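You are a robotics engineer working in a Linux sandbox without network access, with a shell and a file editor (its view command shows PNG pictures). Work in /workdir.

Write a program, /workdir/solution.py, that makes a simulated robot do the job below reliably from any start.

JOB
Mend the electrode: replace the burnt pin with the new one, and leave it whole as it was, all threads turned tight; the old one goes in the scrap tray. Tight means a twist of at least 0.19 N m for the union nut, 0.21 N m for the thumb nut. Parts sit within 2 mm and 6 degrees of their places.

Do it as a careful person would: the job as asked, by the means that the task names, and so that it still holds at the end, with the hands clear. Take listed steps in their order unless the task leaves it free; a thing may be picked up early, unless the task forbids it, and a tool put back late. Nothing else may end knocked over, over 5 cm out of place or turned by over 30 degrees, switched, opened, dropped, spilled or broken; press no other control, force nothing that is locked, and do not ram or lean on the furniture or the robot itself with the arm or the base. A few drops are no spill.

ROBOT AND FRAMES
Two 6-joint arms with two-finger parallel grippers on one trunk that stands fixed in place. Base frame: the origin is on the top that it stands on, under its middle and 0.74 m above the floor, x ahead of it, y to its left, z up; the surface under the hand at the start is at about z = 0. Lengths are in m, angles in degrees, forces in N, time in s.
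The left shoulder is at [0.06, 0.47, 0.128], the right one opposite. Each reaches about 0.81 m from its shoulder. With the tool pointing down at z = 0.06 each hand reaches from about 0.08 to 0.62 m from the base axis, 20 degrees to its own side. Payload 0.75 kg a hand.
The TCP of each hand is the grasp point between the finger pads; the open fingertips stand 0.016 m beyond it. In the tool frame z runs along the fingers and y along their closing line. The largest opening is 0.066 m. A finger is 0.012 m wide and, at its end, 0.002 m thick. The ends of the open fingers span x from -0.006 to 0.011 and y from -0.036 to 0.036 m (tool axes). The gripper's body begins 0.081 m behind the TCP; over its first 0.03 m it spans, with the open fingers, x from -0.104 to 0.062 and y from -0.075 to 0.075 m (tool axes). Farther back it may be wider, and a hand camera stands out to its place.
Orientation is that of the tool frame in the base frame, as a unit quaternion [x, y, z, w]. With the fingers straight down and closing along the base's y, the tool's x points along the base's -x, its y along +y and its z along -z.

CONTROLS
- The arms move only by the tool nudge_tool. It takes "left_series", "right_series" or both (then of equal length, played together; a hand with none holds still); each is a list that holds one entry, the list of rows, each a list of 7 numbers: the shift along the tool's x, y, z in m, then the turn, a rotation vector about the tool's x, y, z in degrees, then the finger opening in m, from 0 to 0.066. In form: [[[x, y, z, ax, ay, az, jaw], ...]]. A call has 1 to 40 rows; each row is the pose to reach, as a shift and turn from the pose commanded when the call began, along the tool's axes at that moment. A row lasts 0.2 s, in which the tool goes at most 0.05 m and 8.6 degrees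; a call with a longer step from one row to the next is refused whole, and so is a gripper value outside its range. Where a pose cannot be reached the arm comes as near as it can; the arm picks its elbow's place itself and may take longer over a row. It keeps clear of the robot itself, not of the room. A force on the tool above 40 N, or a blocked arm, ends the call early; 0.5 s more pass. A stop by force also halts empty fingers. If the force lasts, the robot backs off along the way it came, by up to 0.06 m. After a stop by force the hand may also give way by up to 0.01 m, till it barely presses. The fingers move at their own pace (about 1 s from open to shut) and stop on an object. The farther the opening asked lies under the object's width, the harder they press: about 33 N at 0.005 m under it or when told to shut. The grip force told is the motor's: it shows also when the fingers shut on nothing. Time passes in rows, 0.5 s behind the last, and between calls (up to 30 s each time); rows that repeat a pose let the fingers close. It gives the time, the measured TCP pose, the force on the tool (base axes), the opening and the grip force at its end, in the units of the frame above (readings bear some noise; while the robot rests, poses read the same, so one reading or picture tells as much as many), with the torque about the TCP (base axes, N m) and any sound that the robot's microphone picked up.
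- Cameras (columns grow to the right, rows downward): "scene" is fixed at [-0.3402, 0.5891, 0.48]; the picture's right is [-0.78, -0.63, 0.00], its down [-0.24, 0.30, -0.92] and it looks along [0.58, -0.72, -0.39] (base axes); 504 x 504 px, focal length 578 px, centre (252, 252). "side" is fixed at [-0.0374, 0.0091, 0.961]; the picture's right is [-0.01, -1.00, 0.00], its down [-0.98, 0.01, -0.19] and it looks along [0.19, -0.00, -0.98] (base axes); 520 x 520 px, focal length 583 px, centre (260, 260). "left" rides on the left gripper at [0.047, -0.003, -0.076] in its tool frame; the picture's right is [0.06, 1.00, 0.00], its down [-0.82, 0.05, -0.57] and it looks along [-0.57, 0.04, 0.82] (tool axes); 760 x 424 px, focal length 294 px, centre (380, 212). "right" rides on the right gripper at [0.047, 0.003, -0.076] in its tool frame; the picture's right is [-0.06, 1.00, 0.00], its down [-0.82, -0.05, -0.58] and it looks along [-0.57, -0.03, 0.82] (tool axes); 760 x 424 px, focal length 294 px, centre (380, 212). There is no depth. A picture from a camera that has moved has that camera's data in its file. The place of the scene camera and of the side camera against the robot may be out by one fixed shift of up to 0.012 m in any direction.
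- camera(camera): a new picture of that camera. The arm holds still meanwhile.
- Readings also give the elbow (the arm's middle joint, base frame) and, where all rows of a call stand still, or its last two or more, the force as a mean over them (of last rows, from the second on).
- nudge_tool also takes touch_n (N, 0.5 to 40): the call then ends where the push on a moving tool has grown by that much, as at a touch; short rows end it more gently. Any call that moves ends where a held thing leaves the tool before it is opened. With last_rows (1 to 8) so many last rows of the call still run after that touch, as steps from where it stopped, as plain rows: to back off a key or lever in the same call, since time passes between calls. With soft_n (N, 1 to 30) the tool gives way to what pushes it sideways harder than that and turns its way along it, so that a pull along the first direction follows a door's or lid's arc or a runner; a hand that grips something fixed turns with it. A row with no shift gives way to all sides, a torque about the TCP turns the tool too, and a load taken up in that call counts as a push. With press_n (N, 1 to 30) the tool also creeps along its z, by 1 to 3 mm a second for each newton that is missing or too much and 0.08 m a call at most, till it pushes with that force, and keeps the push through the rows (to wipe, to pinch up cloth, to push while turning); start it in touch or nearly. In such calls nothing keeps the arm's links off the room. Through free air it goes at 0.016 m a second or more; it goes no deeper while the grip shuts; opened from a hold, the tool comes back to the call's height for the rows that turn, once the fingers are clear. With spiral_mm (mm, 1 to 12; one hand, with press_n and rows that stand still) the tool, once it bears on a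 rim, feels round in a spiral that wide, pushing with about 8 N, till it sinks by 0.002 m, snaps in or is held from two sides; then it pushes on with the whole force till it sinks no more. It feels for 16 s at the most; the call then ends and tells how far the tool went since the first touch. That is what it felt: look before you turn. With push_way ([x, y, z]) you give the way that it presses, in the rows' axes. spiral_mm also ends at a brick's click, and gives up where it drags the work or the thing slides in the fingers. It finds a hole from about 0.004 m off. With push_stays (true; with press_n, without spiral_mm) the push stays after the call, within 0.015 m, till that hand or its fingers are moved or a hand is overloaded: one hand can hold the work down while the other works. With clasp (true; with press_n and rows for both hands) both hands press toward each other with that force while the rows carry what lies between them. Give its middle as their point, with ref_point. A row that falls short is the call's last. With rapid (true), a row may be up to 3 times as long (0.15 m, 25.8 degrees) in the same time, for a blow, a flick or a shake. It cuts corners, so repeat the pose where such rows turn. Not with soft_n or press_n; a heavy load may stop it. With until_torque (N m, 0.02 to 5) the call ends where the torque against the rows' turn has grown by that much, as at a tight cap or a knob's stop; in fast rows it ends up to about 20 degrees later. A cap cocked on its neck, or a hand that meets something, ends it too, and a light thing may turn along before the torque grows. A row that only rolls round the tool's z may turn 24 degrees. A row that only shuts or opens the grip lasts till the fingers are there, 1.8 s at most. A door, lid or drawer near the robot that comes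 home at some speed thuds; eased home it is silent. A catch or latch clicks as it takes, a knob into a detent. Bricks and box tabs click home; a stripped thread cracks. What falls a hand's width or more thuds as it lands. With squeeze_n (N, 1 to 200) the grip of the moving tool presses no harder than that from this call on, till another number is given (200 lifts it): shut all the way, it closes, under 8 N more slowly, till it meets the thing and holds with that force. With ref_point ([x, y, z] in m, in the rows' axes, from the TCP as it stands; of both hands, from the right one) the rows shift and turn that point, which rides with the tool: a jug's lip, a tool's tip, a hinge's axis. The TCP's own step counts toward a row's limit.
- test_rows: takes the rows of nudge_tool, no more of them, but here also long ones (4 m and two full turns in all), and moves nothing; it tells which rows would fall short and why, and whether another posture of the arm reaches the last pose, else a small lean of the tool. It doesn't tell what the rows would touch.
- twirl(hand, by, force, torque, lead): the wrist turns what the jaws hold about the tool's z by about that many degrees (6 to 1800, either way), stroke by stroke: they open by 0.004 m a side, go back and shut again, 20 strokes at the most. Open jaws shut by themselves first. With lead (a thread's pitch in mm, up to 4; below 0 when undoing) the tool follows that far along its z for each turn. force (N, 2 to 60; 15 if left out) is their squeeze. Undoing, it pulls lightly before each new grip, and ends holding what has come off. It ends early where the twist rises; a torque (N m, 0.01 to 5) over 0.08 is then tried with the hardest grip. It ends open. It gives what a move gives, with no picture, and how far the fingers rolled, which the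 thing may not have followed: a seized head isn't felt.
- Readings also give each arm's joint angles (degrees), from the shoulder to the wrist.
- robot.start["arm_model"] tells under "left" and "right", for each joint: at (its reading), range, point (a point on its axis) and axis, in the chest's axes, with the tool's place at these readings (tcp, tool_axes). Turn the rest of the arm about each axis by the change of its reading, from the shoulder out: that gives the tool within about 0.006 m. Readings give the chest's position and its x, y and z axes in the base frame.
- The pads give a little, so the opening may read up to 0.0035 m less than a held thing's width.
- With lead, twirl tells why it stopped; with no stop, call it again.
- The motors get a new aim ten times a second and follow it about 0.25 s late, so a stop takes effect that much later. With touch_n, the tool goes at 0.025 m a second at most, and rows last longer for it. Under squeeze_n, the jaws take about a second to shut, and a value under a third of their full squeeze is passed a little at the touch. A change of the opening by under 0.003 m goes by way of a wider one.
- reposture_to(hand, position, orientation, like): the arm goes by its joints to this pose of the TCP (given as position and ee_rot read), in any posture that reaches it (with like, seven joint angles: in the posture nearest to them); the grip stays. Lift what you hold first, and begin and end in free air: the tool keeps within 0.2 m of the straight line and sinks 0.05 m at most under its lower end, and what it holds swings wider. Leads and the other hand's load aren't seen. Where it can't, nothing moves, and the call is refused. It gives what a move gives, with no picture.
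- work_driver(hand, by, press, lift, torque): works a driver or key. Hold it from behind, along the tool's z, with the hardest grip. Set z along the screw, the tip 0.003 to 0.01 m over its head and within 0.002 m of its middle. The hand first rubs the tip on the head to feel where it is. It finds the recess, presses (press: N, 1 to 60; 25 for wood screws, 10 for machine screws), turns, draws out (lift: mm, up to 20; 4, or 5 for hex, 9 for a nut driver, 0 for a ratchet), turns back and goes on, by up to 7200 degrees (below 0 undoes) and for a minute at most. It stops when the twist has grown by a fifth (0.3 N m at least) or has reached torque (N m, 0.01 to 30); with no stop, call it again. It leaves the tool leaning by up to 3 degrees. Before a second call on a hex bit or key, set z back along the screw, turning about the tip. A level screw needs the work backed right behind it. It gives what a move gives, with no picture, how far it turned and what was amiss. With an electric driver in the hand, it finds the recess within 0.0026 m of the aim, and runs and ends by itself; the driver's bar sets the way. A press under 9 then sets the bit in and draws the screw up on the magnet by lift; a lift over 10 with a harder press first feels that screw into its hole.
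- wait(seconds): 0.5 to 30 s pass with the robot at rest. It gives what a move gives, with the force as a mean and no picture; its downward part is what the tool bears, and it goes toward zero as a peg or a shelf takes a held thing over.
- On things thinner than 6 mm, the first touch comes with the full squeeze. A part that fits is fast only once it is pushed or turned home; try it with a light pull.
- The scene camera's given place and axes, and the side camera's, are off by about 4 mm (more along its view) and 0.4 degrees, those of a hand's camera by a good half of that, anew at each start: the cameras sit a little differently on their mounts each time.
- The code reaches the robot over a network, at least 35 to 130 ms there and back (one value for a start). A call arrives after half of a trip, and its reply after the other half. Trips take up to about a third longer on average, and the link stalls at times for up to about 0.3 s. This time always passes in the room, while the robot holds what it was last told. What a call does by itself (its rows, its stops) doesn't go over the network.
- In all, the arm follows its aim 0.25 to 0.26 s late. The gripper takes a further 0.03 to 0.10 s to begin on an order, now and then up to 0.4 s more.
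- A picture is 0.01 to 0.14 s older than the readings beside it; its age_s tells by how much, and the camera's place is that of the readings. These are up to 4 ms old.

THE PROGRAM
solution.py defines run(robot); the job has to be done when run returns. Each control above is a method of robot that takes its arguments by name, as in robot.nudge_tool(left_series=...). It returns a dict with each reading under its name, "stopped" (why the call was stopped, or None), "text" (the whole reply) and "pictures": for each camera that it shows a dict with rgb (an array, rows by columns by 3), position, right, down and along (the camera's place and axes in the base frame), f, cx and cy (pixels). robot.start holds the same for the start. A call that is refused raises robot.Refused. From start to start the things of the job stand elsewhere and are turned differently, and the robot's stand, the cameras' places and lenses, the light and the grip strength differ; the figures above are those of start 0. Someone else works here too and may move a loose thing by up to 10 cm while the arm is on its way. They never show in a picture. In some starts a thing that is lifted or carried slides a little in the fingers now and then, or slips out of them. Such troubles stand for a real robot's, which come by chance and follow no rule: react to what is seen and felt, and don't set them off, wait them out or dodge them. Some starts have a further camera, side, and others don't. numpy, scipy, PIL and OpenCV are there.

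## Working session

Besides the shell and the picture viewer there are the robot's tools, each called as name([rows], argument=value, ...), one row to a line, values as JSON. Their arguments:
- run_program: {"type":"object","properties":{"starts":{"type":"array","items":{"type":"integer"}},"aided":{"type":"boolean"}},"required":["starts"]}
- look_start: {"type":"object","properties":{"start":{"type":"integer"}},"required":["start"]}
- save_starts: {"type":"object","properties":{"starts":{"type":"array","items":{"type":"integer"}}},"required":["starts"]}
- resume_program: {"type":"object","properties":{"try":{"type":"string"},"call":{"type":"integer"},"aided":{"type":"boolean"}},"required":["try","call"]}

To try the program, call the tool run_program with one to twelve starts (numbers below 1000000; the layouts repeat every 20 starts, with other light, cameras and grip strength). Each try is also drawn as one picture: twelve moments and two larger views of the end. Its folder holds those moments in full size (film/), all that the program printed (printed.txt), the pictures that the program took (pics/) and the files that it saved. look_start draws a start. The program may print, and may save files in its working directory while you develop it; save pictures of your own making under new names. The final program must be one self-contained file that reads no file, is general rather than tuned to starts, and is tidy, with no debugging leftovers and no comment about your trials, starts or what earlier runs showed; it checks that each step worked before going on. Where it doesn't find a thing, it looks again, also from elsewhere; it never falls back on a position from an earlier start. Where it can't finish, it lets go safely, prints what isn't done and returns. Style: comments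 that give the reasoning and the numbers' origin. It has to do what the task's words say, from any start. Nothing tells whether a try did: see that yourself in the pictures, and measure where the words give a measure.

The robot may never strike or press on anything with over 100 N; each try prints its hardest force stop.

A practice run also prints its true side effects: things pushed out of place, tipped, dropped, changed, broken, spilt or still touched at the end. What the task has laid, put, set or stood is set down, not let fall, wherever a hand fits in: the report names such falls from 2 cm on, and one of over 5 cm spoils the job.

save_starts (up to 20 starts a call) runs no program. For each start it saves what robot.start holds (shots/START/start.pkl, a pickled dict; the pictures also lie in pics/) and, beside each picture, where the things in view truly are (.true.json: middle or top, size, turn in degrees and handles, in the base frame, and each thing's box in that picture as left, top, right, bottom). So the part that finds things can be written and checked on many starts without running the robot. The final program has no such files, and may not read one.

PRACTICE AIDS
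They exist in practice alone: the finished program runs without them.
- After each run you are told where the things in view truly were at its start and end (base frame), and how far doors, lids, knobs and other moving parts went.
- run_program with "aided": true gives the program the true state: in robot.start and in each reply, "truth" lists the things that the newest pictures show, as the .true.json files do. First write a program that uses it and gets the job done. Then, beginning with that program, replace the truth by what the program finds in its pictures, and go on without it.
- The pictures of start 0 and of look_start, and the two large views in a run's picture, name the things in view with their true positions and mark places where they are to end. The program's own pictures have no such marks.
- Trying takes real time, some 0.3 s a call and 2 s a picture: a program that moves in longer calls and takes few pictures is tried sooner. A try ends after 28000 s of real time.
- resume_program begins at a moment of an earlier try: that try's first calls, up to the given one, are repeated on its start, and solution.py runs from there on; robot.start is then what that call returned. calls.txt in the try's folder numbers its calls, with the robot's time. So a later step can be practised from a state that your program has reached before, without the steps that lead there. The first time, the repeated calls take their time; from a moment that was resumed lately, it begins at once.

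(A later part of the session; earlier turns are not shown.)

run_program(starts=[1,2,9,14], aided=true)

```text
start 1: the program ran to its end; ended at 425 s after 184 calls; force stops 0; side effects: none; picture: runs/013_start1/film.png
truly, at the start (base frame, m): new pin middle [0.04, 0.19, 0.037], turned 90.0 degrees; copper electrode face middle [0.1, 0.0, 0.074], turned 90.0 degrees; spatter guard middle [0.1, 0.0, 0.077], turned 90.0 degrees; union nut middle [0.1, 0.0, 0.061], turned 90.0 degrees; thumb nut middle [0.1, -0.058, 0.091], turned 90.0 degrees; thumb nut middle [0.1, 0.058, 0.091], turned 90.0 degrees; burnt pin middle [0.1, 0.0, 0.073], turned 90.0 degrees; scrap tray top [0.04, -0.26, 0.004], turned 93.0 degrees; scrap tray middle [0.04, -0.26, 0.014], turned 93.0 degrees
truly, at the end (base frame, m): new pin middle [0.04, 0.19, 0.037], turned 90.0 degrees; copper electrode face middle [0.1, 0.0, 0.074], turned 90.0 degrees; spatter guard middle [0.212, 0.012, 0.005], turned 90.0 degrees; union nut middle [0.1, 0.0, 0.061], turned 90.0 degrees; thumb nut middle [0.146, -0.128, 0.009], turned 30.0 degrees; thumb nut middle [0.049, 0.127, 0.009], turned 44.0 degrees; burnt pin middle [0.1, 0.0, 0.073], turned 90.0 degrees; scrap tray top [0.04, -0.26, 0.004], turned 93.0 degrees; scrap tray middle [0.04, -0.26, 0.014], turned 93.0 degrees; leaflet middle [-0.242, 0.085, 0.133], turned 105.0 degrees
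t thumb nut 26.4 yaw 1 lean 0 belly [2.7 0.  7. ]
128 306s hold 0.78 115 belly [2.5 0.  6.9] shift [-0.2  0.  -0.2] turn [ 0.  -1.2 -0. ] thumb nut at [ 49.1 128.   25.9] tilt 1.4 err [ 0.1 -0.   0.9] true tilt 0 yaw 43.0
131 312s lower True entry miss [-0.9 -0.7] end miss [-0.3  1.  -1.2] F [0.5, 3.9, 4.2]
135 318s measure True 0.83 137 thumb nut at [ 49.3 127.1  10.2] tilt 0.2 err [0.3 0.1 1.2] true tilt 0 yaw 44.0 moved [-0.4  0.2  0. ]
checkpoint 135
135 318s ===== 2 lay_aside spatter guard
137 325s sight left 0.82 163 [ 0.  -0.3  0. ]
137 325s measure True 0.84 257 spatter guard at [100.   -0.1  77.4] tilt 0.5 err [-0.  -0.1  0.4] true tilt 0 yaw 90.0 moved [-0.  -0.   0.6]
142 335s closed left spatter guard 49.0 yaw -92 lean 0 belly [ 2.4 -0.  12.6]
145 341s hold 0.82 364 belly [ 2.1  0.1 12.6] shift [-0.3  0.1 -0.1] turn [ 0.   0.4 -0.2] spatter guard at [213.   10.2  19.4] tilt 0.4 err [ 1.  -0.8  0.4] true tilt 0 yaw 90.0
147 346s lower True entry miss [0.1 1.1] end miss [ 0.1  1.1 -0.3] F [2.6, -7.8, 4.7]
152 360s measure True 0.80 298 spatter guard at [212.   12.    3.7] tilt 0.4 err [-0.   0.  -1.3] true tilt 0 yaw 90.0 moved [-0.5  0.7 -1.4]
checkpoint 152
152 360s ===== 3 lay_aside union nut
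155 370s sight left 0.81 320 [-0.  -0.1  0.1]
155 370s measure True 0.73 172 union nut at [99.9 -0.1 60.8] tilt 0.3 err [-0.1 -0.1 -0.2] true tilt 0 yaw 90.0 moved [-0.2 -0.2 -0.2]
the hand has no room to turn; trying again
162 383s sight left 0.81 324 [0.  0.1 0. ]
162 383s measure True 0.74 174 union nut at [99.7 -0.3 60.7] tilt 0.5 err [-0.3 -0.3 -0.3] true tilt 0 yaw 90.0 moved [-0.1 -0.2 -0. ]
the hand has no room to turn; trying again
171 399s sight left 0.80 323 [-0.1 -0.   0.1]
171 399s measure True 0.75 175 union nut at [100.   -0.2  60.8] tilt 0.3 err [-0.  -0.2 -0.2] true tilt 0 yaw 90.0 moved [0.3 0.2 0.1]
the hand has no room to turn; trying again
177 410s sight left 0.81 321 [0. 0. 0.]
177 410s measure True 0.79 175 union nut at [99.6 -0.2 60.8] tilt 0.6 err [-0.4 -0.2 -0.2] true tilt 0 yaw 90.0 moved [-0.3 -0.   0. ]
the hand has no room to turn; trying again
Traceback (most recent call last):
  File "solution.py", line 1625, in run
    main(robot,job,first)
    ~~~~^^^^^^^^^^^^^^^^^
  File "solution.py", line 1634, in main
    job.do(getattr(job,name),part)
    ~~~~~~^^^^^^^^^^^^^^^^^^^^^^^^
  File "solution.py", line 1515, in do
    raise Trouble(f'gave up on the {part.name}')
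<run_path>.Trouble: gave up on the union nut

real 637 cpu 18

start 2: the program ran to its end; ended at 816 s after 372 calls; force stops 0; side effects: none; picture: runs/013_start2/film.png
truly, at the start (base frame, m): new pin middle [0.21, -0.19, 0.037], turned -90.0 degrees; copper electrode face middle [0.15, 0.0, 0.074], turned -90.0 degrees; spatter guard middle [0.15, 0.0, 0.077], turned -90.0 degrees; union nut middle [0.15, 0.0, 0.061], turned -90.0 degrees; thumb nut middle [0.15, 0.058, 0.091], turned -90.0 degrees; thumb nut middle [0.15, -0.058, 0.091], turned -90.0 degrees; burnt pin middle [0.15, 0.0, 0.073], turned -90.0 degrees; scrap tray top [0.21, 0.26, 0.004], turned -87.0 degrees; leaflet middle [0.452, 0.028, 0.133], turned -92.0 degrees; scrap tray middle [0.21, 0.26, 0.014], turned -87.0 degrees
truly, at the end (base frame, m): new pin middle [0.15, 0.0, 0.073], turned -91.0 degrees; copper electrode face middle [0.15, 0.0, 0.074], turned -90.0 degrees; spatter guard middle [0.254, -0.028, 0.005], turned -90.0 degrees; union nut middle [0.041, -0.111, 0.009], turned -81.0 degrees; thumb nut middle [0.197, 0.128, 0.009], turned 123.0 degrees; thumb nut middle [0.101, -0.128, 0.009], turned 162.0 degrees; burnt pin middle [0.209, 0.262, 0.037], turned -92.0 degrees; scrap tray top [0.21, 0.26, 0.004], turned -87.0 degrees; scrap tray middle [0.21, 0.26, 0.014], turned -87.0 degrees; leaflet middle [0.452, 0.028, 0.133], turned -92.0 degrees
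  40.3 -109.2    8.8] tilt 3.0 err [-0.7  1.8 -0.2] true tilt 0 yaw -81.0
321 708s SEARCH union nut at [  40.3 -109.2    8.8] tilt 3.0 err [-0.7  1.8 -0.2] true tilt 0 yaw -81.0
327 720s inspect True [  40.2 -110.3    7.6] union nut at [  40.2 -109.6    8.9] tilt 2.8 err [-0.8  1.4 -0.1] true tilt 0 yaw -81.0
327 720s SEARCH union nut at [  40.2 -109.6    8.9] tilt 2.8 err [-0.8  1.4 -0.1] true tilt 0 yaw -81.0
333 733s inspect True [  40.4 -110.2    7.9] union nut at [  40.4 -109.4    8.8] tilt 3.2 err [-0.6  1.6 -0.2] true tilt 0 yaw -81.0
the union nut cannot be made out; trying again
334 736s SEARCH union nut at [  40.4 -109.4    8.8] tilt 3.2 err [-0.6  1.6 -0.2] true tilt 0 yaw -81.0
340 748s inspect True [  40.4 -110.3    7.7] union nut at [  40.3 -109.9    8.5] tilt 2.6 err [-0.7  1.1 -0.5] true tilt 0 yaw -81.0
340 748s SEARCH union nut at [  40.3 -109.9    8.5] tilt 2.6 err [-0.7  1.1 -0.5] true tilt 0 yaw -81.0
346 760s inspect True [  40.7 -109.9    7.8] union nut at [  40.3 -109.5    8.9] tilt 2.5 err [-0.7  1.5 -0.1] true tilt 0 yaw -81.0
346 760s SEARCH union nut at [  40.3 -109.5    8.9] tilt 2.5 err [-0.7  1.5 -0.1] true tilt 0 yaw -81.0
352 772s inspect True [  40.7 -110.2    7.8] union nut at [  40.3 -109.5    8.7] tilt 2.7 err [-0.7  1.5 -0.3] true tilt 0 yaw -81.0
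the union nut cannot be made out; trying again
353 776s SEARCH union nut at [  40.3 -109.5    8.7] tilt 2.7 err [-0.7  1.5 -0.3] true tilt 0 yaw -81.0
359 787s inspect True [  40.4 -109.8    7.7] union nut at [  40.1 -109.7    8.8] tilt 2.8 err [-0.9  1.3 -0.2] true tilt 0 yaw -81.0
359 787s SEARCH union nut at [  40.1 -109.7    8.8] tilt 2.8 err [-0.9  1.3 -0.2] true tilt 0 yaw -81.0
365 800s inspect True [  40.5 -110.     7.7] union nut at [  40.3 -109.7    9. ] tilt 2.6 err [-0.7  1.3 -0. ] true tilt 0 yaw -81.0
365 800s SEARCH union nut at [  40.3 -109.7    9. ] tilt 2.6 err [-0.7  1.3 -0. ] true tilt 0 yaw -81.0
371 812s inspect True [  40.3 -110.2    7.9] union nut at [  40.1 -109.7    9. ] tilt 2.5 err [-0.9  1.3  0. ] true tilt 0 yaw -81.0
the union nut cannot be made out; trying again
Traceback (most recent call last):
  File "solution.py", line 1625, in run
    main(robot,job,first)
    ~~~~^^^^^^^^^^^^^^^^^
  File "solution.py", line 1634, in main
    job.do(getattr(job,name),part)
    ~~~~~~^^^^^^^^^^^^^^^^^^^^^^^^
  File "solution.py", line 1515, in do
    raise Trouble(f'gave up on the {part.name}')
<run_path>.Trouble: gave up on the union nut

real 1281 cpu 45

start 9: the program ran to its end; ended at 782 s after 356 calls; force stops 0; side effects: none; picture: runs/013_start9/film.png
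truly, at the start (base frame, m): new pin middle [0.21, -0.19, 0.037], turned -90.0 degrees; copper electrode face middle [0.15, 0.0, 0.074], turned -90.0 degrees; spatter guard middle [0.15, 0.0, 0.077], turned -90.0 degrees; union nut middle [0.15, 0.0, 0.061], turned -90.0 degrees; thumb nut middle [0.15, 0.058, 0.091], turned -90.0 degrees; thumb nut middle [0.15, -0.058, 0.091], turned -90.0 degrees; burnt pin middle [0.15, 0.0, 0.073], turned -90.0 degrees; scrap tray top [0.21, 0.26, 0.004], turned -87.0 degrees; leaflet middle [0.455, -0.013, 0.133], turned -107.0 degrees; scrap tray middle [0.21, 0.26, 0.014], turned -87.0 degrees
truly, at the end (base frame, m): new pin middle [0.15, 0.0, 0.073], turned -90.0 degrees; copper electrode face middle [0.15, 0.001, 0.074], turned 150.0 degrees; spatter guard middle [0.15, 0.0, 0.077], turned -90.0 degrees; union nut middle [0.15, 0.0, 0.061], turned 66.0 degrees; thumb nut middle [0.178, 0.138, 0.009], turned 163.0 degrees; thumb nut middle [0.152, -0.14, 0.009], turned -167.0 degrees; burnt pin middle [0.207, 0.261, 0.037], turned -95.0 degrees; scrap tray top [0.21, 0.26, 0.004], turned -87.0 degrees; scrap tray middle [0.21, 0.26, 0.014], turned -87.0 degrees; leaflet middle [0.455, -0.013, 0.133], turned -107.0 degrees
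0 did 329.0 T 0.01 o 41.0 tool [150.6  -0.2  70.8]
315 STOPPED stopped in row 10 (right hand): the torque grew by the amount asked; the commanded pose is
315 708s roll 330.0 did 86.8 T -0.37 o 41.4 tool [150.9  -0.4  70.8]
321 716s roll 5.0 did 2.8 T 0.34 o 40.3 tool [149.3   2.7  71.4]
322 718s roll 1.5 did 1.0 T 0.4 o 40.3 tool [149.3   2.8  71.4]
326 727s sight right 0.73 401 [-0.1 -0.  -0. ]
326 727s seated True 0.82 182 union nut at [150.2  -0.3  61.1] tilt 0.8 err [ 0.2 -0.3  0.1] true tilt 0 yaw 66.0
checkpoint 326
326 727s ===== 11 install spatter guard
328 732s measure True 0.82 275 spatter guard at [259.6   2.    4.3] tilt 0.5 err [ 0.6 -0.  -0.7] true tilt 0 yaw -90.0 moved [-0.4 -0.2 -0.4]
334 742s closed right spatter guard 49.0 yaw 89 lean 0 belly [ 3.6  0.  11.8]
337 748s sight right 0.82 44 [ 0.  0. -0.]
337 748s hold 0.79 363 belly [ 4.2  0.1 10.4] shift [ 0.6  0.1 -1.4] turn [0.2 0.2 0.1] spatter guard at [150.   -0.6 121. ] tilt 0.8 err [-0.  -0.6  0. ] true tilt 1 yaw -90.0
340 756s lower True entry miss [ 0.  -0.1] end miss [-0.1  0.4 -1. ] F [1.4, 3.2, -0.3]
344 761s sight right 0.84 185 [-0.  0. -0.]
344 761s seated True 0.84 260 spatter guard at [150.   -0.   77.9] tilt 0.5 err [-0.  -0.   0.9] true tilt 0 yaw -90.0
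checkpoint 344
344 761s ===== 12 install thumb nut
346 765s measure True 0.80 134 thumb nut at [ 153.1 -140.3   10.1] tilt 0.4 err [ 1.1 -0.3  1.1] true tilt 0 yaw -167.0 moved [-0.1  0.4 -0. ]
the thumb nut cannot be gripped as it lies; trying again
349 770s measure True 0.80 135 thumb nut at [ 153.4 -140.4   10.3] tilt 0.4 err [ 1.4 -0.4  1.3] true tilt 0 yaw -167.0 moved [ 0.3 -0.1  0.2]
the thumb nut cannot be gripped as it lies; trying again
352 774s measure True 0.82 136 thumb nut at [ 153.3 -140.4   10.1] tilt 0.4 err [ 1.3 -0.4  1.1] true tilt 0 yaw -167.0 moved [-0.1 -0.  -0.1]
the thumb nut cannot be gripped as it lies; trying again
355 779s measure True 0.81 135 thumb nut at [ 153.4 -140.5   10. ] tilt 0.4 err [ 1.4 -0.5  1. ] true tilt 0 yaw -167.0 moved [ 0.1 -0.1 -0.2]
the thumb nut cannot be gripped as it lies; trying again
Traceback (most recent call last):
  File "solution.py", line 1625, in run
    main(robot,job,first)
    ~~~~^^^^^^^^^^^^^^^^^
  File "solution.py", line 1634, in main
    job.do(getattr(job,name),part)
    ~~~~~~^^^^^^^^^^^^^^^^^^^^^^^^
  File "solution.py", line 1515, in do
    raise Trouble(f'gave up on the {part.name}')
<run_path>.Trouble: gave up on the thumb nut

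real 1211 cpu 29

start 14: the program ran to its end; ended at 445 s after 192 calls; force stops 0; side effects: nutel head is still touched; picture: runs/013_start14/film.png
truly, at the start (base frame, m): new pin middle [0.21, -0.19, 0.037], turned -90.0 degrees; copper electrode face middle [0.15, 0.0, 0.074], turned -90.0 degrees; spatter guard middle [0.15, 0.0, 0.077], turned -90.0 degrees; union nut middle [0.15, 0.0, 0.061], turned -90.0 degrees; thumb nut middle [0.15, 0.058, 0.091], turned -90.0 degrees; thumb nut middle [0.15, -0.058, 0.091], turned -90.0 degrees; burnt pin middle [0.15, 0.0, 0.073], turned -90.0 degrees; scrap tray top [0.152, 0.155, 0.004], turned -159.0 degrees; leaflet middle [0.377, 0.106, 0.133], turned -81.0 degrees; scrap tray middle [0.152, 0.155, 0.014], turned -159.0 degrees
truly, at the end (base frame, m): new pin middle [0.21, -0.19, 0.037], turned -90.0 degrees; insulating sleeve middle [0.245, -0.032, 0.008], turned -110.0 degrees; copper electrode face middle [0.249, -0.056, 0.024], turned 1.0 degrees; spatter guard middle [0.083, -0.138, 0.005], turned 0.0 degrees; union nut middle [0.132, -0.209, 0.009], turned 60.0 degrees; thumb nut middle [0.057, 0.1, 0.009], turned -110.0 degrees; thumb nut middle [0.2, -0.126, 0.009], turned -138.0 degrees; burnt pin middle [0.15, 0.0, 0.073], turned -92.0 degrees; scrap tray top [0.152, 0.155, 0.004], turned -159.0 degrees; leaflet middle [0.377, 0.106, 0.133], turned -81.0 degrees; scrap tray middle [0.152, 0.155, 0.014], turned -159.0 degrees
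 (right hand): the force on the tool changed by as much as was asked; the 
179 STOPPED stopped in row 4 (right hand): the force on the tool changed by as much as was asked; the 
179 427s lower False entry miss [ 0.3 -0.8] end miss [ -1.8  -4.1 -10.4] F [0.5, 2.1, 0.5]
182 430s hold 0.35 186 belly [3.3 0.  9. ] shift [0. 0. 0.] turn [0. 0. 0.] electrode face at [249.2 -59.   25.2] tilt 0.7 err [ 0.2  0.  -0.8] true tilt 21 yaw 0.0
184 STOPPED stopped in row 4 (right hand): the force on the tool changed by as much as was asked; the 
185 STOPPED stopped in row 3 (right hand): the force on the tool changed by as much as was asked; the 
185 435s lower False entry miss [0.1 0.3] end miss [ 1.8  3.  -9.2] F [-2.4, -5.6, -1.2]
188 438s hold 0.15 207 belly [3.3 0.  9. ] shift [0. 0. 0.] turn [0. 0. 0.] electrode face at [247.5 -57.5  27.1] tilt 1.1 err [ 0.5  0.5 -1.9] true tilt 21 yaw 1.0
190 STOPPED stopped in row 6 (right hand): the force on the tool changed by as much as was asked; the 
191 STOPPED stopped in row 3 (right hand): the force on the tool changed by as much as was asked; the 
191 443s lower False entry miss [ 0.9 -0.4] end miss [ -1.9  -6.8 -10.1] F [-4.1, -7.8, -0.6]
Traceback (most recent call last):
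  File "solution.py", line 1510, in do
    return step(part)
  File "solution.py", line 1459, in lay_aside
    self.put_aside(arm)
    ~~~~~~~~~~~~~~^^^^^
  File "solution.py", line 1362, in put_aside
    self.put(arm, T, 0.012, 2 * MM)
    ~~~~~~~~^^^^^^^^^^^^^^^^^^^^^^^
  File "solution.py", line 1340, in put
    raise Trouble(f'the {part.name} does not go down into its place')
<run_path>.Trouble: the electrode face does not go down into its place

During handling of the above exception, another exception occurred:

Traceback (most recent call last):
  File "solution.py", line 1625, in run
    main(robot,job,first)
    ~~~~^^^^^^^^^^^^^^^^^
  File "solution.py", line 1634, in main
    job.do(getattr(job,name),part)
    ~~~~~~^^^^^^^^^^^^^^^^^^^^^^^^
  File "solution.py", line 1514, in do
    self.free_hand(self.busy)
    ~~~~~~~~~~~~~~^^^^^^^^^^^
  File "solution.py", line 1499, in free_hand
    self.put_aside(arm)
    ~~~~~~~~~~~~~~^^^^^
  File "solution.py", line 1362, in put_aside
    self.put(arm, T, 0.012, 2 * MM)
    ~~~~~~~~^^^^^^^^^^^^^^^^^^^^^^^
  File "solution.py", line 1340, in put
    raise Trouble(f'the {part.name} does not go down into its place')
<run_path>.Trouble: the electrode face does not go down into its place

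real 707 cpu 20
```

```bash
cd /workdir; wc -l dev/p*.py; grep -v "^checkpoint" runs/013_start9/printed.txt | grep -v " roll " | cut -c1-200 | head -130
```

```text
   83 dev/p1_geom.py
  300 dev/p2_vis.py
  298 dev/p3_arm.py
  163 dev/p4_things.py
  326 dev/p5_scene.py
  352 dev/p6_job.py
 1522 total
15 32s sight left 0.75 390 [3.1 1.  1.6]
15 32s sight left 0.77 464 [-0.3 -0.1  0.2]
15 32s sight right 0.77 390 [-0.1 -0.1  0.1]
15 32s sight right 0.78 466 [-0.1 -0.1  0.1]
15 32s surveyed scrap tray at [212.6 262.9  13.7] tilt 0.0 err [ 2.6  2.9 -0.3] true tilt 0 yaw -87.0 new pin at [ 211.5 -190.8   37. ] tilt 0.0 err [ 1.5 -0.8  0. ] true tilt 0 yaw -90.0
15 32s ===== 0 lay_aside thumb nut
18 49s sight left 0.81 677 [-0.1 -1.3 -0.7]
20 55s sight left 0.82 665 [ 0.1  0.1 -0. ]
22 59s sight left 0.78 714 [0.1 0.1 0.1]
22 59s calibrated left zero [-0.   0.2 -0.5  0.8  0.8  0.8] jig in base [145.2  -3.8] by trunk [147.9  -2.6]
24 61s sight left 0.78 85 [-0.2  0.2 -0. ]
24 61s measure True 0.79 128 thumb nut at [149.7  58.1  91.7] tilt 0.4 err [-0.3  0.1  0.7] true tilt 0 yaw -90.0 moved [-0.3  0.1  0.8]
30 72s stroke [-164.8  165.2]
53 143s closed left thumb nut 26.6 yaw 1 lean 0 belly [ 2.7 -0.   8.1]
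57 151s hold 0.82 121 belly [2.8 0.  7.9] shift [ 0.2  0.  -0.2] turn [ 0.  -1.3  0. ] thumb nut at [175.8 138.4  26.6] tilt 1.3 err [-0.2 -0.6  0.6] true tilt 0 yaw 163.0
60 157s lower True entry miss [0.3 0.2] end miss [-0.5  1.2 -0.6] F [0.4, 1.1, 3.9]
64 165s measure True 0.82 135 thumb nut at [178.3 137.3   9.8] tilt 0.5 err [ 0.3 -0.7  0.8] true tilt 0 yaw 163.0 moved [-0.3  0.   0.3]
64 165s ===== 1 lay_aside thumb nut
67 174s sight right 0.70 602 [ 0.2  0.4 -0.9]
69 180s sight right 0.78 659 [-0.1 -0.2 -0.5]
71 184s sight right 0.70 703 [0.1 0.1 0.2]
71 184s calibrated right zero [-0.   0.2 -0.4 -1.6  1.4 -2.1] jig in base [149.   -0.4] by trunk [147.9  -2.6]
73 186s sight right 0.83 99 [-0.  -0.2  0.3]
73 186s measure True 0.81 136 thumb nut at [149.7 -58.1  91.9] tilt 0.4 err [-0.3 -0.1  0.9] true tilt 0 yaw -90.0 moved [-0.3 -0.1  1. ]
79 197s stroke [-164.  163.]
103 270s closed right thumb nut 26.2 yaw 1 lean 0 belly [2.9 0.  9.3]
107 278s hold 0.79 120 belly [2.8 0.  9. ] shift [-0.1  0.  -0.3] turn [-0.  -0.8 -0. ] thumb nut at [ 153.4 -142.2   28.6] tilt 0.9 err [ 0.4 -0.2  0.6] true tilt 0 yaw -167.0
110 284s lower True entry miss [0.5 0.7] end miss [-0.2 -1.3 -1.1] F [-2.5, -5.4, 2.1]
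114 292s measure True 0.81 134 thumb nut at [ 153.1 -140.8   10.1] tilt 0.4 err [ 1.1 -0.8  1.1] true tilt 0 yaw -167.0 moved [-0.3 -0.2  0.1]
114 292s ===== 2 lay_aside spatter guard
116 295s sight right 0.84 186 [-0.   0.3 -0.1]
116 295s measure True 0.84 253 spatter guard at [150.2  -0.4  77.5] tilt 0.5 err [ 0.2 -0.4  0.5] true tilt 0 yaw -90.0 moved [ 0.2 -0.4  0.7]
121 305s closed right spatter guard 49.0 yaw 89 lean 0 belly [ 3.6 -0.  10.9]
124 312s hold 0.79 366 belly [ 3.2  0.1 11.2] shift [-0.5  0.1  0.4] turn [0.2 0.2 0. ] spatter guard at [260.8  -0.2  16.5] tilt 0.6 err [ 0.8 -0.2  0.5] true tilt 1 yaw -90.0
126 316s lower True entry miss [-0.2  0.2] end miss [ 0.6 -1.9 -0.6] F [4.3, 9.5, 5.2]
130 321s measure True 0.83 293 spatter guard at [260.    2.1   4.7] tilt 0.3 err [ 1.   0.1 -0.3] true tilt 0 yaw -90.0 moved [-0.   0.2 -0.7]
130 321s ===== 3 lay_aside union nut
132 326s sight right 0.73 407 [ 0.2 -0.1 -0.1]
132 326s measure True 0.82 179 union nut at [149.9  -0.2  61.2] tilt 0.2 err [-0.1 -0.2  0.2] true tilt 0 yaw -90.0 moved [-0.1 -0.2  0.2]
138 338s stroke [-165.5  164.5]
154 380s closed right union nut 41.4 yaw 1 lean 0 belly [ 3.1 -0.  10.5]
158 390s hold 0.73 347 belly [ 2.4 -0.1 10.1] shift [-0.7 -0.1 -0.4] turn [-0.1 -0.6 -0. ] union nut at [  53.9 -104.3   37. ] tilt 0.6 err [ 0.9 -0.3 -0. ] true tilt 0 yaw 2.0
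162 397s lower True entry miss [-0.2  0.7] end miss [-0.1 -0.3 -0.5] F [0.4, -5.4, -0.6]
166 403s measure True 0.76 275 union nut at [  52.  -103.9    8.9] tilt 0.1 err [-0.   0.1 -0.1] true tilt 0 yaw 2.0 moved [-0.7 -0.4 -0.5]
166 403s ===== 4 lay_aside electrode face
168 407s sight right 0.74 422 [-0.   0.1  0.1]
168 407s measure True 0.79 182 electrode face at [149.7  -1.4  74.2] tilt 0.4 err [-0.3 -0.4  0.2] true tilt 0 yaw -89.0 moved [-0.2 -1.4  0.3]
172 415s closed right electrode face 23.6 yaw 0 lean 0 belly [ 2.6 -0.   9.1]
175 422s hold 0.82 191 belly [ 2.  -0.   9.1] shift [-0.6 -0.   0. ] turn [ 0.3 -0.3  0. ] electrode face at [ 221.2 -121.4   27.5] tilt 0.7 err [1.2 0.6 0.5] true tilt 1 yaw -119.0
177 427s lower True entry miss [1.7 0.7] end miss [ 0.7 -2.8 -0.9] F [0.1, 4.0, 0.6]
181 432s measure True 0.84 214 electrode face at [ 221.9 -117.6   14.5] tilt 0.2 err [0.9 0.4 0.5] true tilt 0 yaw -119.0 moved [-0.2  0.1 -0.3]
181 432s ===== 5 lay_aside sleeve
183 436s sight right 0.77 483 [-0.  -0.1  0. ]
183 436s measure True 0.85 70 sleeve at [149.7   0.3  62.2] tilt 0.1 err [-0.3  0.3  0.2] true tilt 0 yaw -94.0 moved [-0.3  0.2  0.2]
185 442s closed right sleeve 14.8 yaw 0 lean 0 belly [ 3.1  0.  14.9]
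188 450s hold 0.74 84 belly [ 1.6 -0.  16.5] shift [-1.5 -0.   1.6] turn [ 0.2  0.  -0. ] sleeve at [ 104.8 -121.8   25.6] tilt 0.1 err [ 1.8  0.2 -0.4] true tilt 0 yaw -93.0
190 454s lower True entry miss [0.1 0.3] end miss [-0.6 -0.1  0.8] F [0.5, 4.6, 1.8]
194 459s measure True 0.83 120 sleeve at [ 102.9 -122.7   11.4] tilt 0.2 err [ 0.9  0.3 -0.6] true tilt 0 yaw -93.0 moved [-0.7  0.1  0.2]
194 459s ===== 6 scrap burnt pin
197 468s measure True 0.87 171 scrap tray at [209.9 262.7  15.5] tilt 0.1 err [-0.1  2.7  1.5] true tilt 0 yaw -87.0 moved [-2.7 -0.1  1.7]
199 473s sight left 0.70 504 [-0.1 -0.3  0.1]
199 473s measure True 0.75 110 burnt pin at [149.7  -0.2  73.2] tilt 0.2 err [-0.3 -0.2  0.2] true tilt 0 yaw -95.0 moved [-0.4 -0.2  0.2]
209 490s closed left burnt pin 8.7 yaw 0 lean 0 belly [ 2.6 -0.  21.3]
212 497s hold 0.80 110 belly [ 2.3 -0.1 21.5] shift [-0.3 -0.1  0.2] turn [ 0.5 -0.4 -0. ] burnt pin at [208.6 262.3  69. ] tilt 1.2 err [ 0.6 -0.7  2. ] true tilt 1 yaw -95.0
213 STOPPED stopped in row 11 (left hand): the force on the tool changed by as much as was asked; the 
214 502s lower True entry miss [1.4 0. ] end miss [ 0.8  1.9 -1. ] F [-3.8, 2.0, 5.7]
218 508s measure True 0.77 125 burnt pin at [207.7 260.6  37.7] tilt 0.1 err [ 0.7 -0.4  0.7] true tilt 0 yaw -95.0 moved [-1.7  0.  -0.3]
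218 508s ===== 7 install new pin
221 515s measure True 0.71 113 new pin at [ 211.6 -189.2   37. ] tilt 0.3 err [1.6 0.8 0. ] true tilt 0 yaw -90.0 moved [0.2 1.8 0. ]
224 522s closed right new pin 8.7 yaw 0 lean 0 belly [ 2.9  0.  20.3]
227 528s sight right 0.76 493 [-0.1 -0.   0.1]
227 528s hold 0.75 104 belly [ 2.7 -0.1 19.4] shift [-0.3 -0.1 -0.9] turn [ 0.7  0.2 -0. ] new pin at [151.7  -1.5 108.4] tilt 1.3 err [ 0.7 -0.5 -0.6] true tilt 1 yaw -90.0
233 539s lower True entry miss [0.7 1. ] end miss [-0.7 -0.3  0.4] F [0.0, -0.2, 0.9]
237 544s sight right 0.78 483 [-0. -0. -0.]
237 544s seated True 0.75 109 new pin at [149.7   0.3  74.4] tilt 0.3 err [-0.3  0.3  1.4] true tilt 0 yaw -90.0
237 544s ===== 8 install sleeve
239 548s measure True 0.84 120 sleeve at [ 102.9 -122.6   11.5] tilt 0.2 err [ 0.9  0.4 -0.5] true tilt 0 yaw -93.0 moved [0.  0.2 0.1]
246 560s closed right sleeve 14.8 yaw 0 lean 0 belly [ 4.2 -0.  16.4]
249 566s sight right 0.77 463 [-0. -0.  0.]
249 566s hold 0.79 92 belly [ 3.5 -0.  16.8] shift [-0.7 -0.   0.4] turn [-0.1  0.1 -0. ] sleeve at [152.1  -0.3 127.9] tilt 0.3 err [ 1.1 -0.3 -1.1] true tilt 0 yaw -93.0
253 STOPPED stopped in row 14 (right hand): the force on the tool changed by as much as was asked; the
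254 577s lower True entry miss [-0.2  0.1] end miss [-0.4  0.   1.4] F [-0.9, -2.9, -1.8]
258 583s sight right 0.75 475 [ 0.  -0.1  0. ]
258 583s seated True 0.86 82 sleeve at [149.4   0.   63. ] tilt 1.6 err [-0.6  0.   1. ] true tilt 0 yaw -93.0
258 583s ===== 9 install electrode face
260 586s measure False 0.00 213 electrode face at [ 221.9 -117.6   14.5] tilt 0.2 err [-48.1  24.4   0.5] true tilt 0 yaw -119.0 moved [0. 0. 0.]
260 586s SEARCH electrode face at [ 221.9 -117.6   14.5] tilt 0.2 err [-48.1  24.4   0.5] true tilt 0 yaw -119.0
266 597s inspect True [ 271.3 -142.    13.6] electrode face at [ 271.8 -142.3   14.8] tilt 0.4 err [ 1.8 -0.3  0.8] true tilt 0 yaw -119.0
268 600s measure True 0.81 214 electrode face at [ 272.  -142.2   14.6] tilt 0.3 err [ 2.  -0.2  0.6] true tilt 0 yaw -119.0 moved [ 0.3  0.1 -0.2]
275 612s closed right electrode face 23.2 yaw 90 lean 0 belly [ 3.2  0.  10.9]
278 619s sight right 0.76 431 [-0. -0. -0.]
278 619s hold 0.76 200 belly [ 3.6  0.  10.4] shift [ 0.3  0.  -0.4] turn [-0.3 -0.5  0. ] electrode face at [149.5  -0.5 131.4] tilt 0.8 err [ 0.5 -0.5 -0.6] true tilt 0 yaw 151.0
284 631s lower True entry miss [0.3 0.2] end miss [-0.4 -0.9  0.1] F [1.9, 12.2, 2.7]
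288 636s sight right 0.77 412 [ 0.  0. -0.]
288 636s seated True 0.75 206 electrode face at [149.8   0.9  74.8] tilt 1.0 err [-0.2 -0.1  0.8] true tilt 0 yaw 151.0
288 636s ===== 10 install union nut
290 640s measure True 0.75 274 union nut at [  51.9 -103.8    8.9] tilt 0.1 err [-0.1  0.2 -0.1] true tilt 0 yaw 2.0 moved [-0.1  0.1  0. ]
297 653s closed right union nut 41.4 yaw -60 lean 0 belly [ 4.3 -0.  10.1]
300 659s sight right 0.75 389 [-0. -0.  0.]
300 659s hold 0.68 364 belly [4.1 0.  9.3] shift [-0.2  0.  -0.8] turn [-0.  -0.2  0. ] union nut at [148.8   0.4 130.1] tilt 0.3 err [-0.2 -0.6  0.1] true tilt 1 yaw 61.0
305 670s lower True entry miss [0.1 0.4] end miss [-0.1  0.2 -0.5] F [1.1, 1.0, 2.6]
306 671s stroke [-165.8  164.2]
315 STOPPED stopped in row 10 (right hand): the torque grew by the amount asked; the commanded pose is
326 727s sight right 0.73 401 [-0.1 -0.  -0. ]
326 727s seated True 0.82 182 union nut at [150.2  -0.3  61.1] tilt 0.8 err [ 0.2 -0.3  0.1] true tilt 0 yaw 66.0
326 727s ===== 11 install spatter guard
328 732s measure True 0.82 275 spatter guard at [259.6   2.    4.3] tilt 0.5 err [ 0.6 -0.  -0.7] true tilt 0 yaw -90.0 moved [-0.4 -0.2 -0.4]
334 742s closed right spatter guard 49.0 yaw 89 lean 0 belly [ 3.6  0.  11.8]
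337 748s sight right 0.82 44 [ 0.  0. -0.]
337 748s hold 0.79 363 belly [ 4.2  0.1 10.4] shift [ 0.6  0.1 -1.4] turn [0.2 0.2 0.1] spatter guard at [150.   -0.6 121. ] tilt 0.8 err [-0.  -0.6  0. ] true tilt 1 yaw -90.0
340 756s lower True entry miss [ 0.  -0.1] end miss [-0.1  0.4 -1. ] F [1.4, 3.2, -0.3]
344 761s sight right 0.84 185 [-0.  0. -0.]
344 761s seated True 0.84 260 spatter guard at [150.   -0.   77.9] tilt 0.5 err [-0.  -0.   0.9] true tilt 0 yaw -90.0
344 761s ===== 12 install thumb nut
346 765s measure True 0.80 134 thumb nut at [ 153.1 -140.3   10.1] tilt 0.4 err [ 1.1 -0.3  1.1] true tilt 0 yaw -167.0 moved [-0.1  0.4 -0. ]
the thumb nut cannot be gripped as it lies; trying again
349 770s measure True 0.80 135 thumb nut at [ 153.4 -140.4   10.3] tilt 0.4 err [ 1.4 -0.4  1.3] true tilt 0 yaw -167.0 moved [ 0.3 -0.1  0.2]
the thumb nut cannot be gripped as it lies; trying again
352 774s measure True 0.82 136 thumb nut at [ 153.3 -140.4   10.1] tilt 0.4 err [ 1.3 -0.4  1.1] true tilt 0 yaw -167.0 moved [-0.1 -0.  -0.1]
the thumb nut cannot be gripped as it lies; trying again
355 779s measure True 0.81 135 thumb nut at [ 153.4 -140.5   10. ] tilt 0.4 err [ 1.4 -0.5  1. ] true tilt 0 yaw -167.0 moved [ 0.1 -0.1 -0.2]
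the thumb nut cannot be gripped as it lies; trying again
Traceback (most recent call last):
  File "solution.py", line 1625, in run
    main(robot,job,first)
    ~~~~^^^^^^^^^^^^^^^^^
  File "solution.py", line 1634, in main
    job.do(getattr(job,name),part)
    ~~~~~~^^^^^^^^^^^^^^^^^^^^^^^^
  File "solution.py", line 1515, in do
```

```bash
cd /workdir; grep -v "^checkpoint" runs/013_start14/printed.txt | grep -v " roll " | cut -c1-220 | sed -n '/lay_aside union/,$p' | head -40; echo; grep -n "union nut" runs/013_start2/printed.txt | cut -c1-200 | head -14
```

```text
121 306s ===== 3 lay_aside union nut
124 315s sight right 0.74 418 [ 0.2 -0.2  0.2]
124 315s measure True 0.81 182 union nut at [150.1  -0.3  60.9] tilt 0.5 err [ 0.1 -0.3 -0.1] true tilt 0 yaw -90.0 moved [ 0.  -0.4 -0. ]
130 326s stroke [-165.1  164.9]
143 364s closed right union nut 41.6 yaw 1 lean 0 belly [ 2.4  0.  10.6]
147 374s hold 0.67 360 belly [ 2.6 -0.1 10.2] shift [ 0.1 -0.1 -0.4] turn [-0.6 -0.3  0. ] union nut at [ 131.3 -206.5   27.4] tilt 1.0 err [-0.7  0.5  1.4] true tilt 0 yaw 60.0
149 STOPPED stopped in row 5 (right hand): the force on the tool changed by as much as was asked; the 
150 STOPPED stopped in row 3 (right hand): the force on the tool changed by as much as was asked; the 
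150 379s lower True entry miss [-0.5 -0.4] end miss [ 0.4  1.1 -1.4] F [-1.4, -2.7, 1.9]
154 385s measure True 0.75 282 union nut at [ 131.6 -208.7   10. ] tilt 0.1 err [-0.4  0.3  1. ] true tilt 0 yaw 60.0 moved [ 0.1  0.3 -0.3]
154 385s ===== 4 lay_aside electrode face
156 389s sight right 0.75 421 [-0.1 -0.  -0. ]
156 389s measure True 0.81 189 electrode face at [150.   -0.9  73.9] tilt 0.5 err [-0.   0.1 -0.1] true tilt 0 yaw -90.0 moved [ 0.  -0.8 -0. ]
160 397s closed right electrode face 23.3 yaw 0 lean 0 belly [ 3. -0.  9.]
162 TEXT heard: thud
163 406s hold 0.76 209 belly [3.3 0.  9. ] shift [0.2 0.  0. ] turn [-0.  -0.9  0. ] electrode face at [248.1 -54.3  28.9] tilt 1.0 err [ 0.1 -0.3 -0.1] true tilt 0 yaw 0.0
164 STOPPED stopped in row 5 (right hand): the force on the tool changed by as much as was asked; the 
165 STOPPED stopped in row 3 (right hand): the force on the tool changed by as much as was asked; the 
165 409s lower False entry miss [ 1.2 -1.4] end miss [ -0.4  -0.9 -11.8] F [-6.2, -12.6, -1.4]
168 412s hold 0.31 188 belly [3.3 0.  9. ] shift [0. 0. 0.] turn [0. 0. 0.] electrode face at [249.4 -55.4  24.2] tilt 1.0 err [ 0.4  0.6 -1.8] true tilt 19 yaw 1.0
169 STOPPED stopped in row 3 (right hand): the force on the tool changed by as much as was asked; the 
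169 414s lower False entry miss [ 0.  -0.7] end miss [  0.1   0.6 -10.2] F [-1.2, -2.9, -1.1]
172 417s hold 0.31 188 belly [3.3 0.  9. ] shift [0. 0. 0.] turn [0. 0. 0.] electrode face at [248.7 -57.   24.7] tilt 1.0 err [-0.3 -0.  -1.3] true tilt 20 yaw 1.0
173 STOPPED stopped in row 5 (right hand): the force on the tool changed by as much as was asked; the 
173 419s lower False entry miss [0.7 1. ] end miss [ -1.4  -3.  -10.3] F [0.1, 1.5, -0.3]
the electrode face does not go down into its place; trying again
176 422s hold 0.33 188 belly [3.3 0.  9. ] shift [0. 0. 0.] turn [0. 0. 0.] electrode face at [248.7 -58.3  25.7] tilt 1.0 err [ 0.7 -0.3 -1.3] true tilt 20 yaw 0.0
178 STOPPED stopped in row 6 (right hand): the force on the tool changed by as much as was asked; the 
179 STOPPED stopped in row 4 (right hand): the force on the tool changed by as much as was asked; the 
179 427s lower False entry miss [ 0.3 -0.8] end miss [ -1.8  -4.1 -10.4] F [0.5, 2.1, 0.5]
182 430s hold 0.35 186 belly [3.3 0.  9. ] shift [0. 0. 0.] turn [0. 0. 0.] electrode face at [249.2 -59.   25.2] tilt 0.7 err [ 0.2  0.  -0.8] true tilt 21 yaw 0.0
184 STOPPED stopped in row 4 (right hand): the force on the tool changed by as much as was asked; the 
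185 STOPPED stopped in row 3 (right hand): the force on the tool changed by as much as was asked; the 
185 435s lower False entry miss [0.1 0.3] end miss [ 1.8  3.  -9.2] F [-2.4, -5.6, -1.2]
188 438s hold 0.15 207 belly [3.3 0.  9. ] shift [0. 0. 0.] turn [0. 0. 0.] electrode face at [247.5 -57.5  27.1] tilt 1.1 err [ 0.5  0.5 -1.9] true tilt 21 yaw 1.0
190 STOPPED stopped in row 6 (right hand): the force on the tool changed by as much as was asked; the 
191 STOPPED stopped in row 3 (right hand): the force on the tool changed by as much as was asked; the 
191 443s lower False entry miss [ 0.9 -0.4] end miss [ -1.9  -6.8 -10.1] F [-4.1, -7.8, -0.6]
Traceback (most recent call last):
  File "solution.py", line 1510, in do

59:127 315s ===== 3 lay_aside union nut
61:129 320s measure True 0.83 188 union nut at [149.9   0.   61.4] tilt 0.3 err [-0.1  0.   0.4] true tilt 0 yaw -90.0 moved [-0.1 -0.   0.4]
67:144 362s closed right union nut 41.3 yaw 2 lean 0 belly [ 3.1 -0.  11.2]
69:152 378s closed right union nut 40.6 yaw 1 lean 0 belly [ 2.4  0.  11. ]
71:161 396s closed right union nut 40.6 yaw 1 lean 0 belly [ 2.4  0.  11.2]
73:170 414s closed right union nut 41.3 yaw 1 lean 0 belly [ 3.7  0.  11. ]
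74:174 424s hold 0.70 357 belly [ 3.4  0.  10.6] shift [-0.3  0.  -0.5] turn [ 0.2 -0.4  0. ] union nut at [  41.5 -111.2   34.7] tilt 0.8 err [-0.5  0.8  0.7] true tilt 0 yaw -111.0
76:181 436s measure True 0.75 283 union nut at [  40.1 -109.8    9.4] tilt 0.5 err [-0.9  1.2  0.4] true tilt 0 yaw -81.0 moved [ 0.4  0.1 -0.7]
133:296 657s ===== 10 install union nut
134:296 657s SEARCH union nut at [  40.1 -109.8    9.4] tilt 0.5 err [-0.9  1.2  0.4] true tilt 0 yaw -81.0
135:302 668s inspect True [  40.5 -110.     7.5] union nut at [  40.1 -109.8    8.9] tilt 2.6 err [-0.9  1.2 -0.1] true tilt 0 yaw -81.0
136:302 668s SEARCH union nut at [  40.1 -109.8    8.9] tilt 2.6 err [-0.9  1.2 -0.1] true tilt 0 yaw -81.0
137:308 680s inspect True [  40.3 -110.3    7.6] union nut at [  40.1 -109.8    9. ] tilt 2.6 err [-0.9  1.2 -0. ] true tilt 0 yaw -81.0
138:308 680s SEARCH union nut at [  40.1 -109.8    9. ] tilt 2.6 err [-0.9  1.2 -0. ] true tilt 0 yaw -81.0
```

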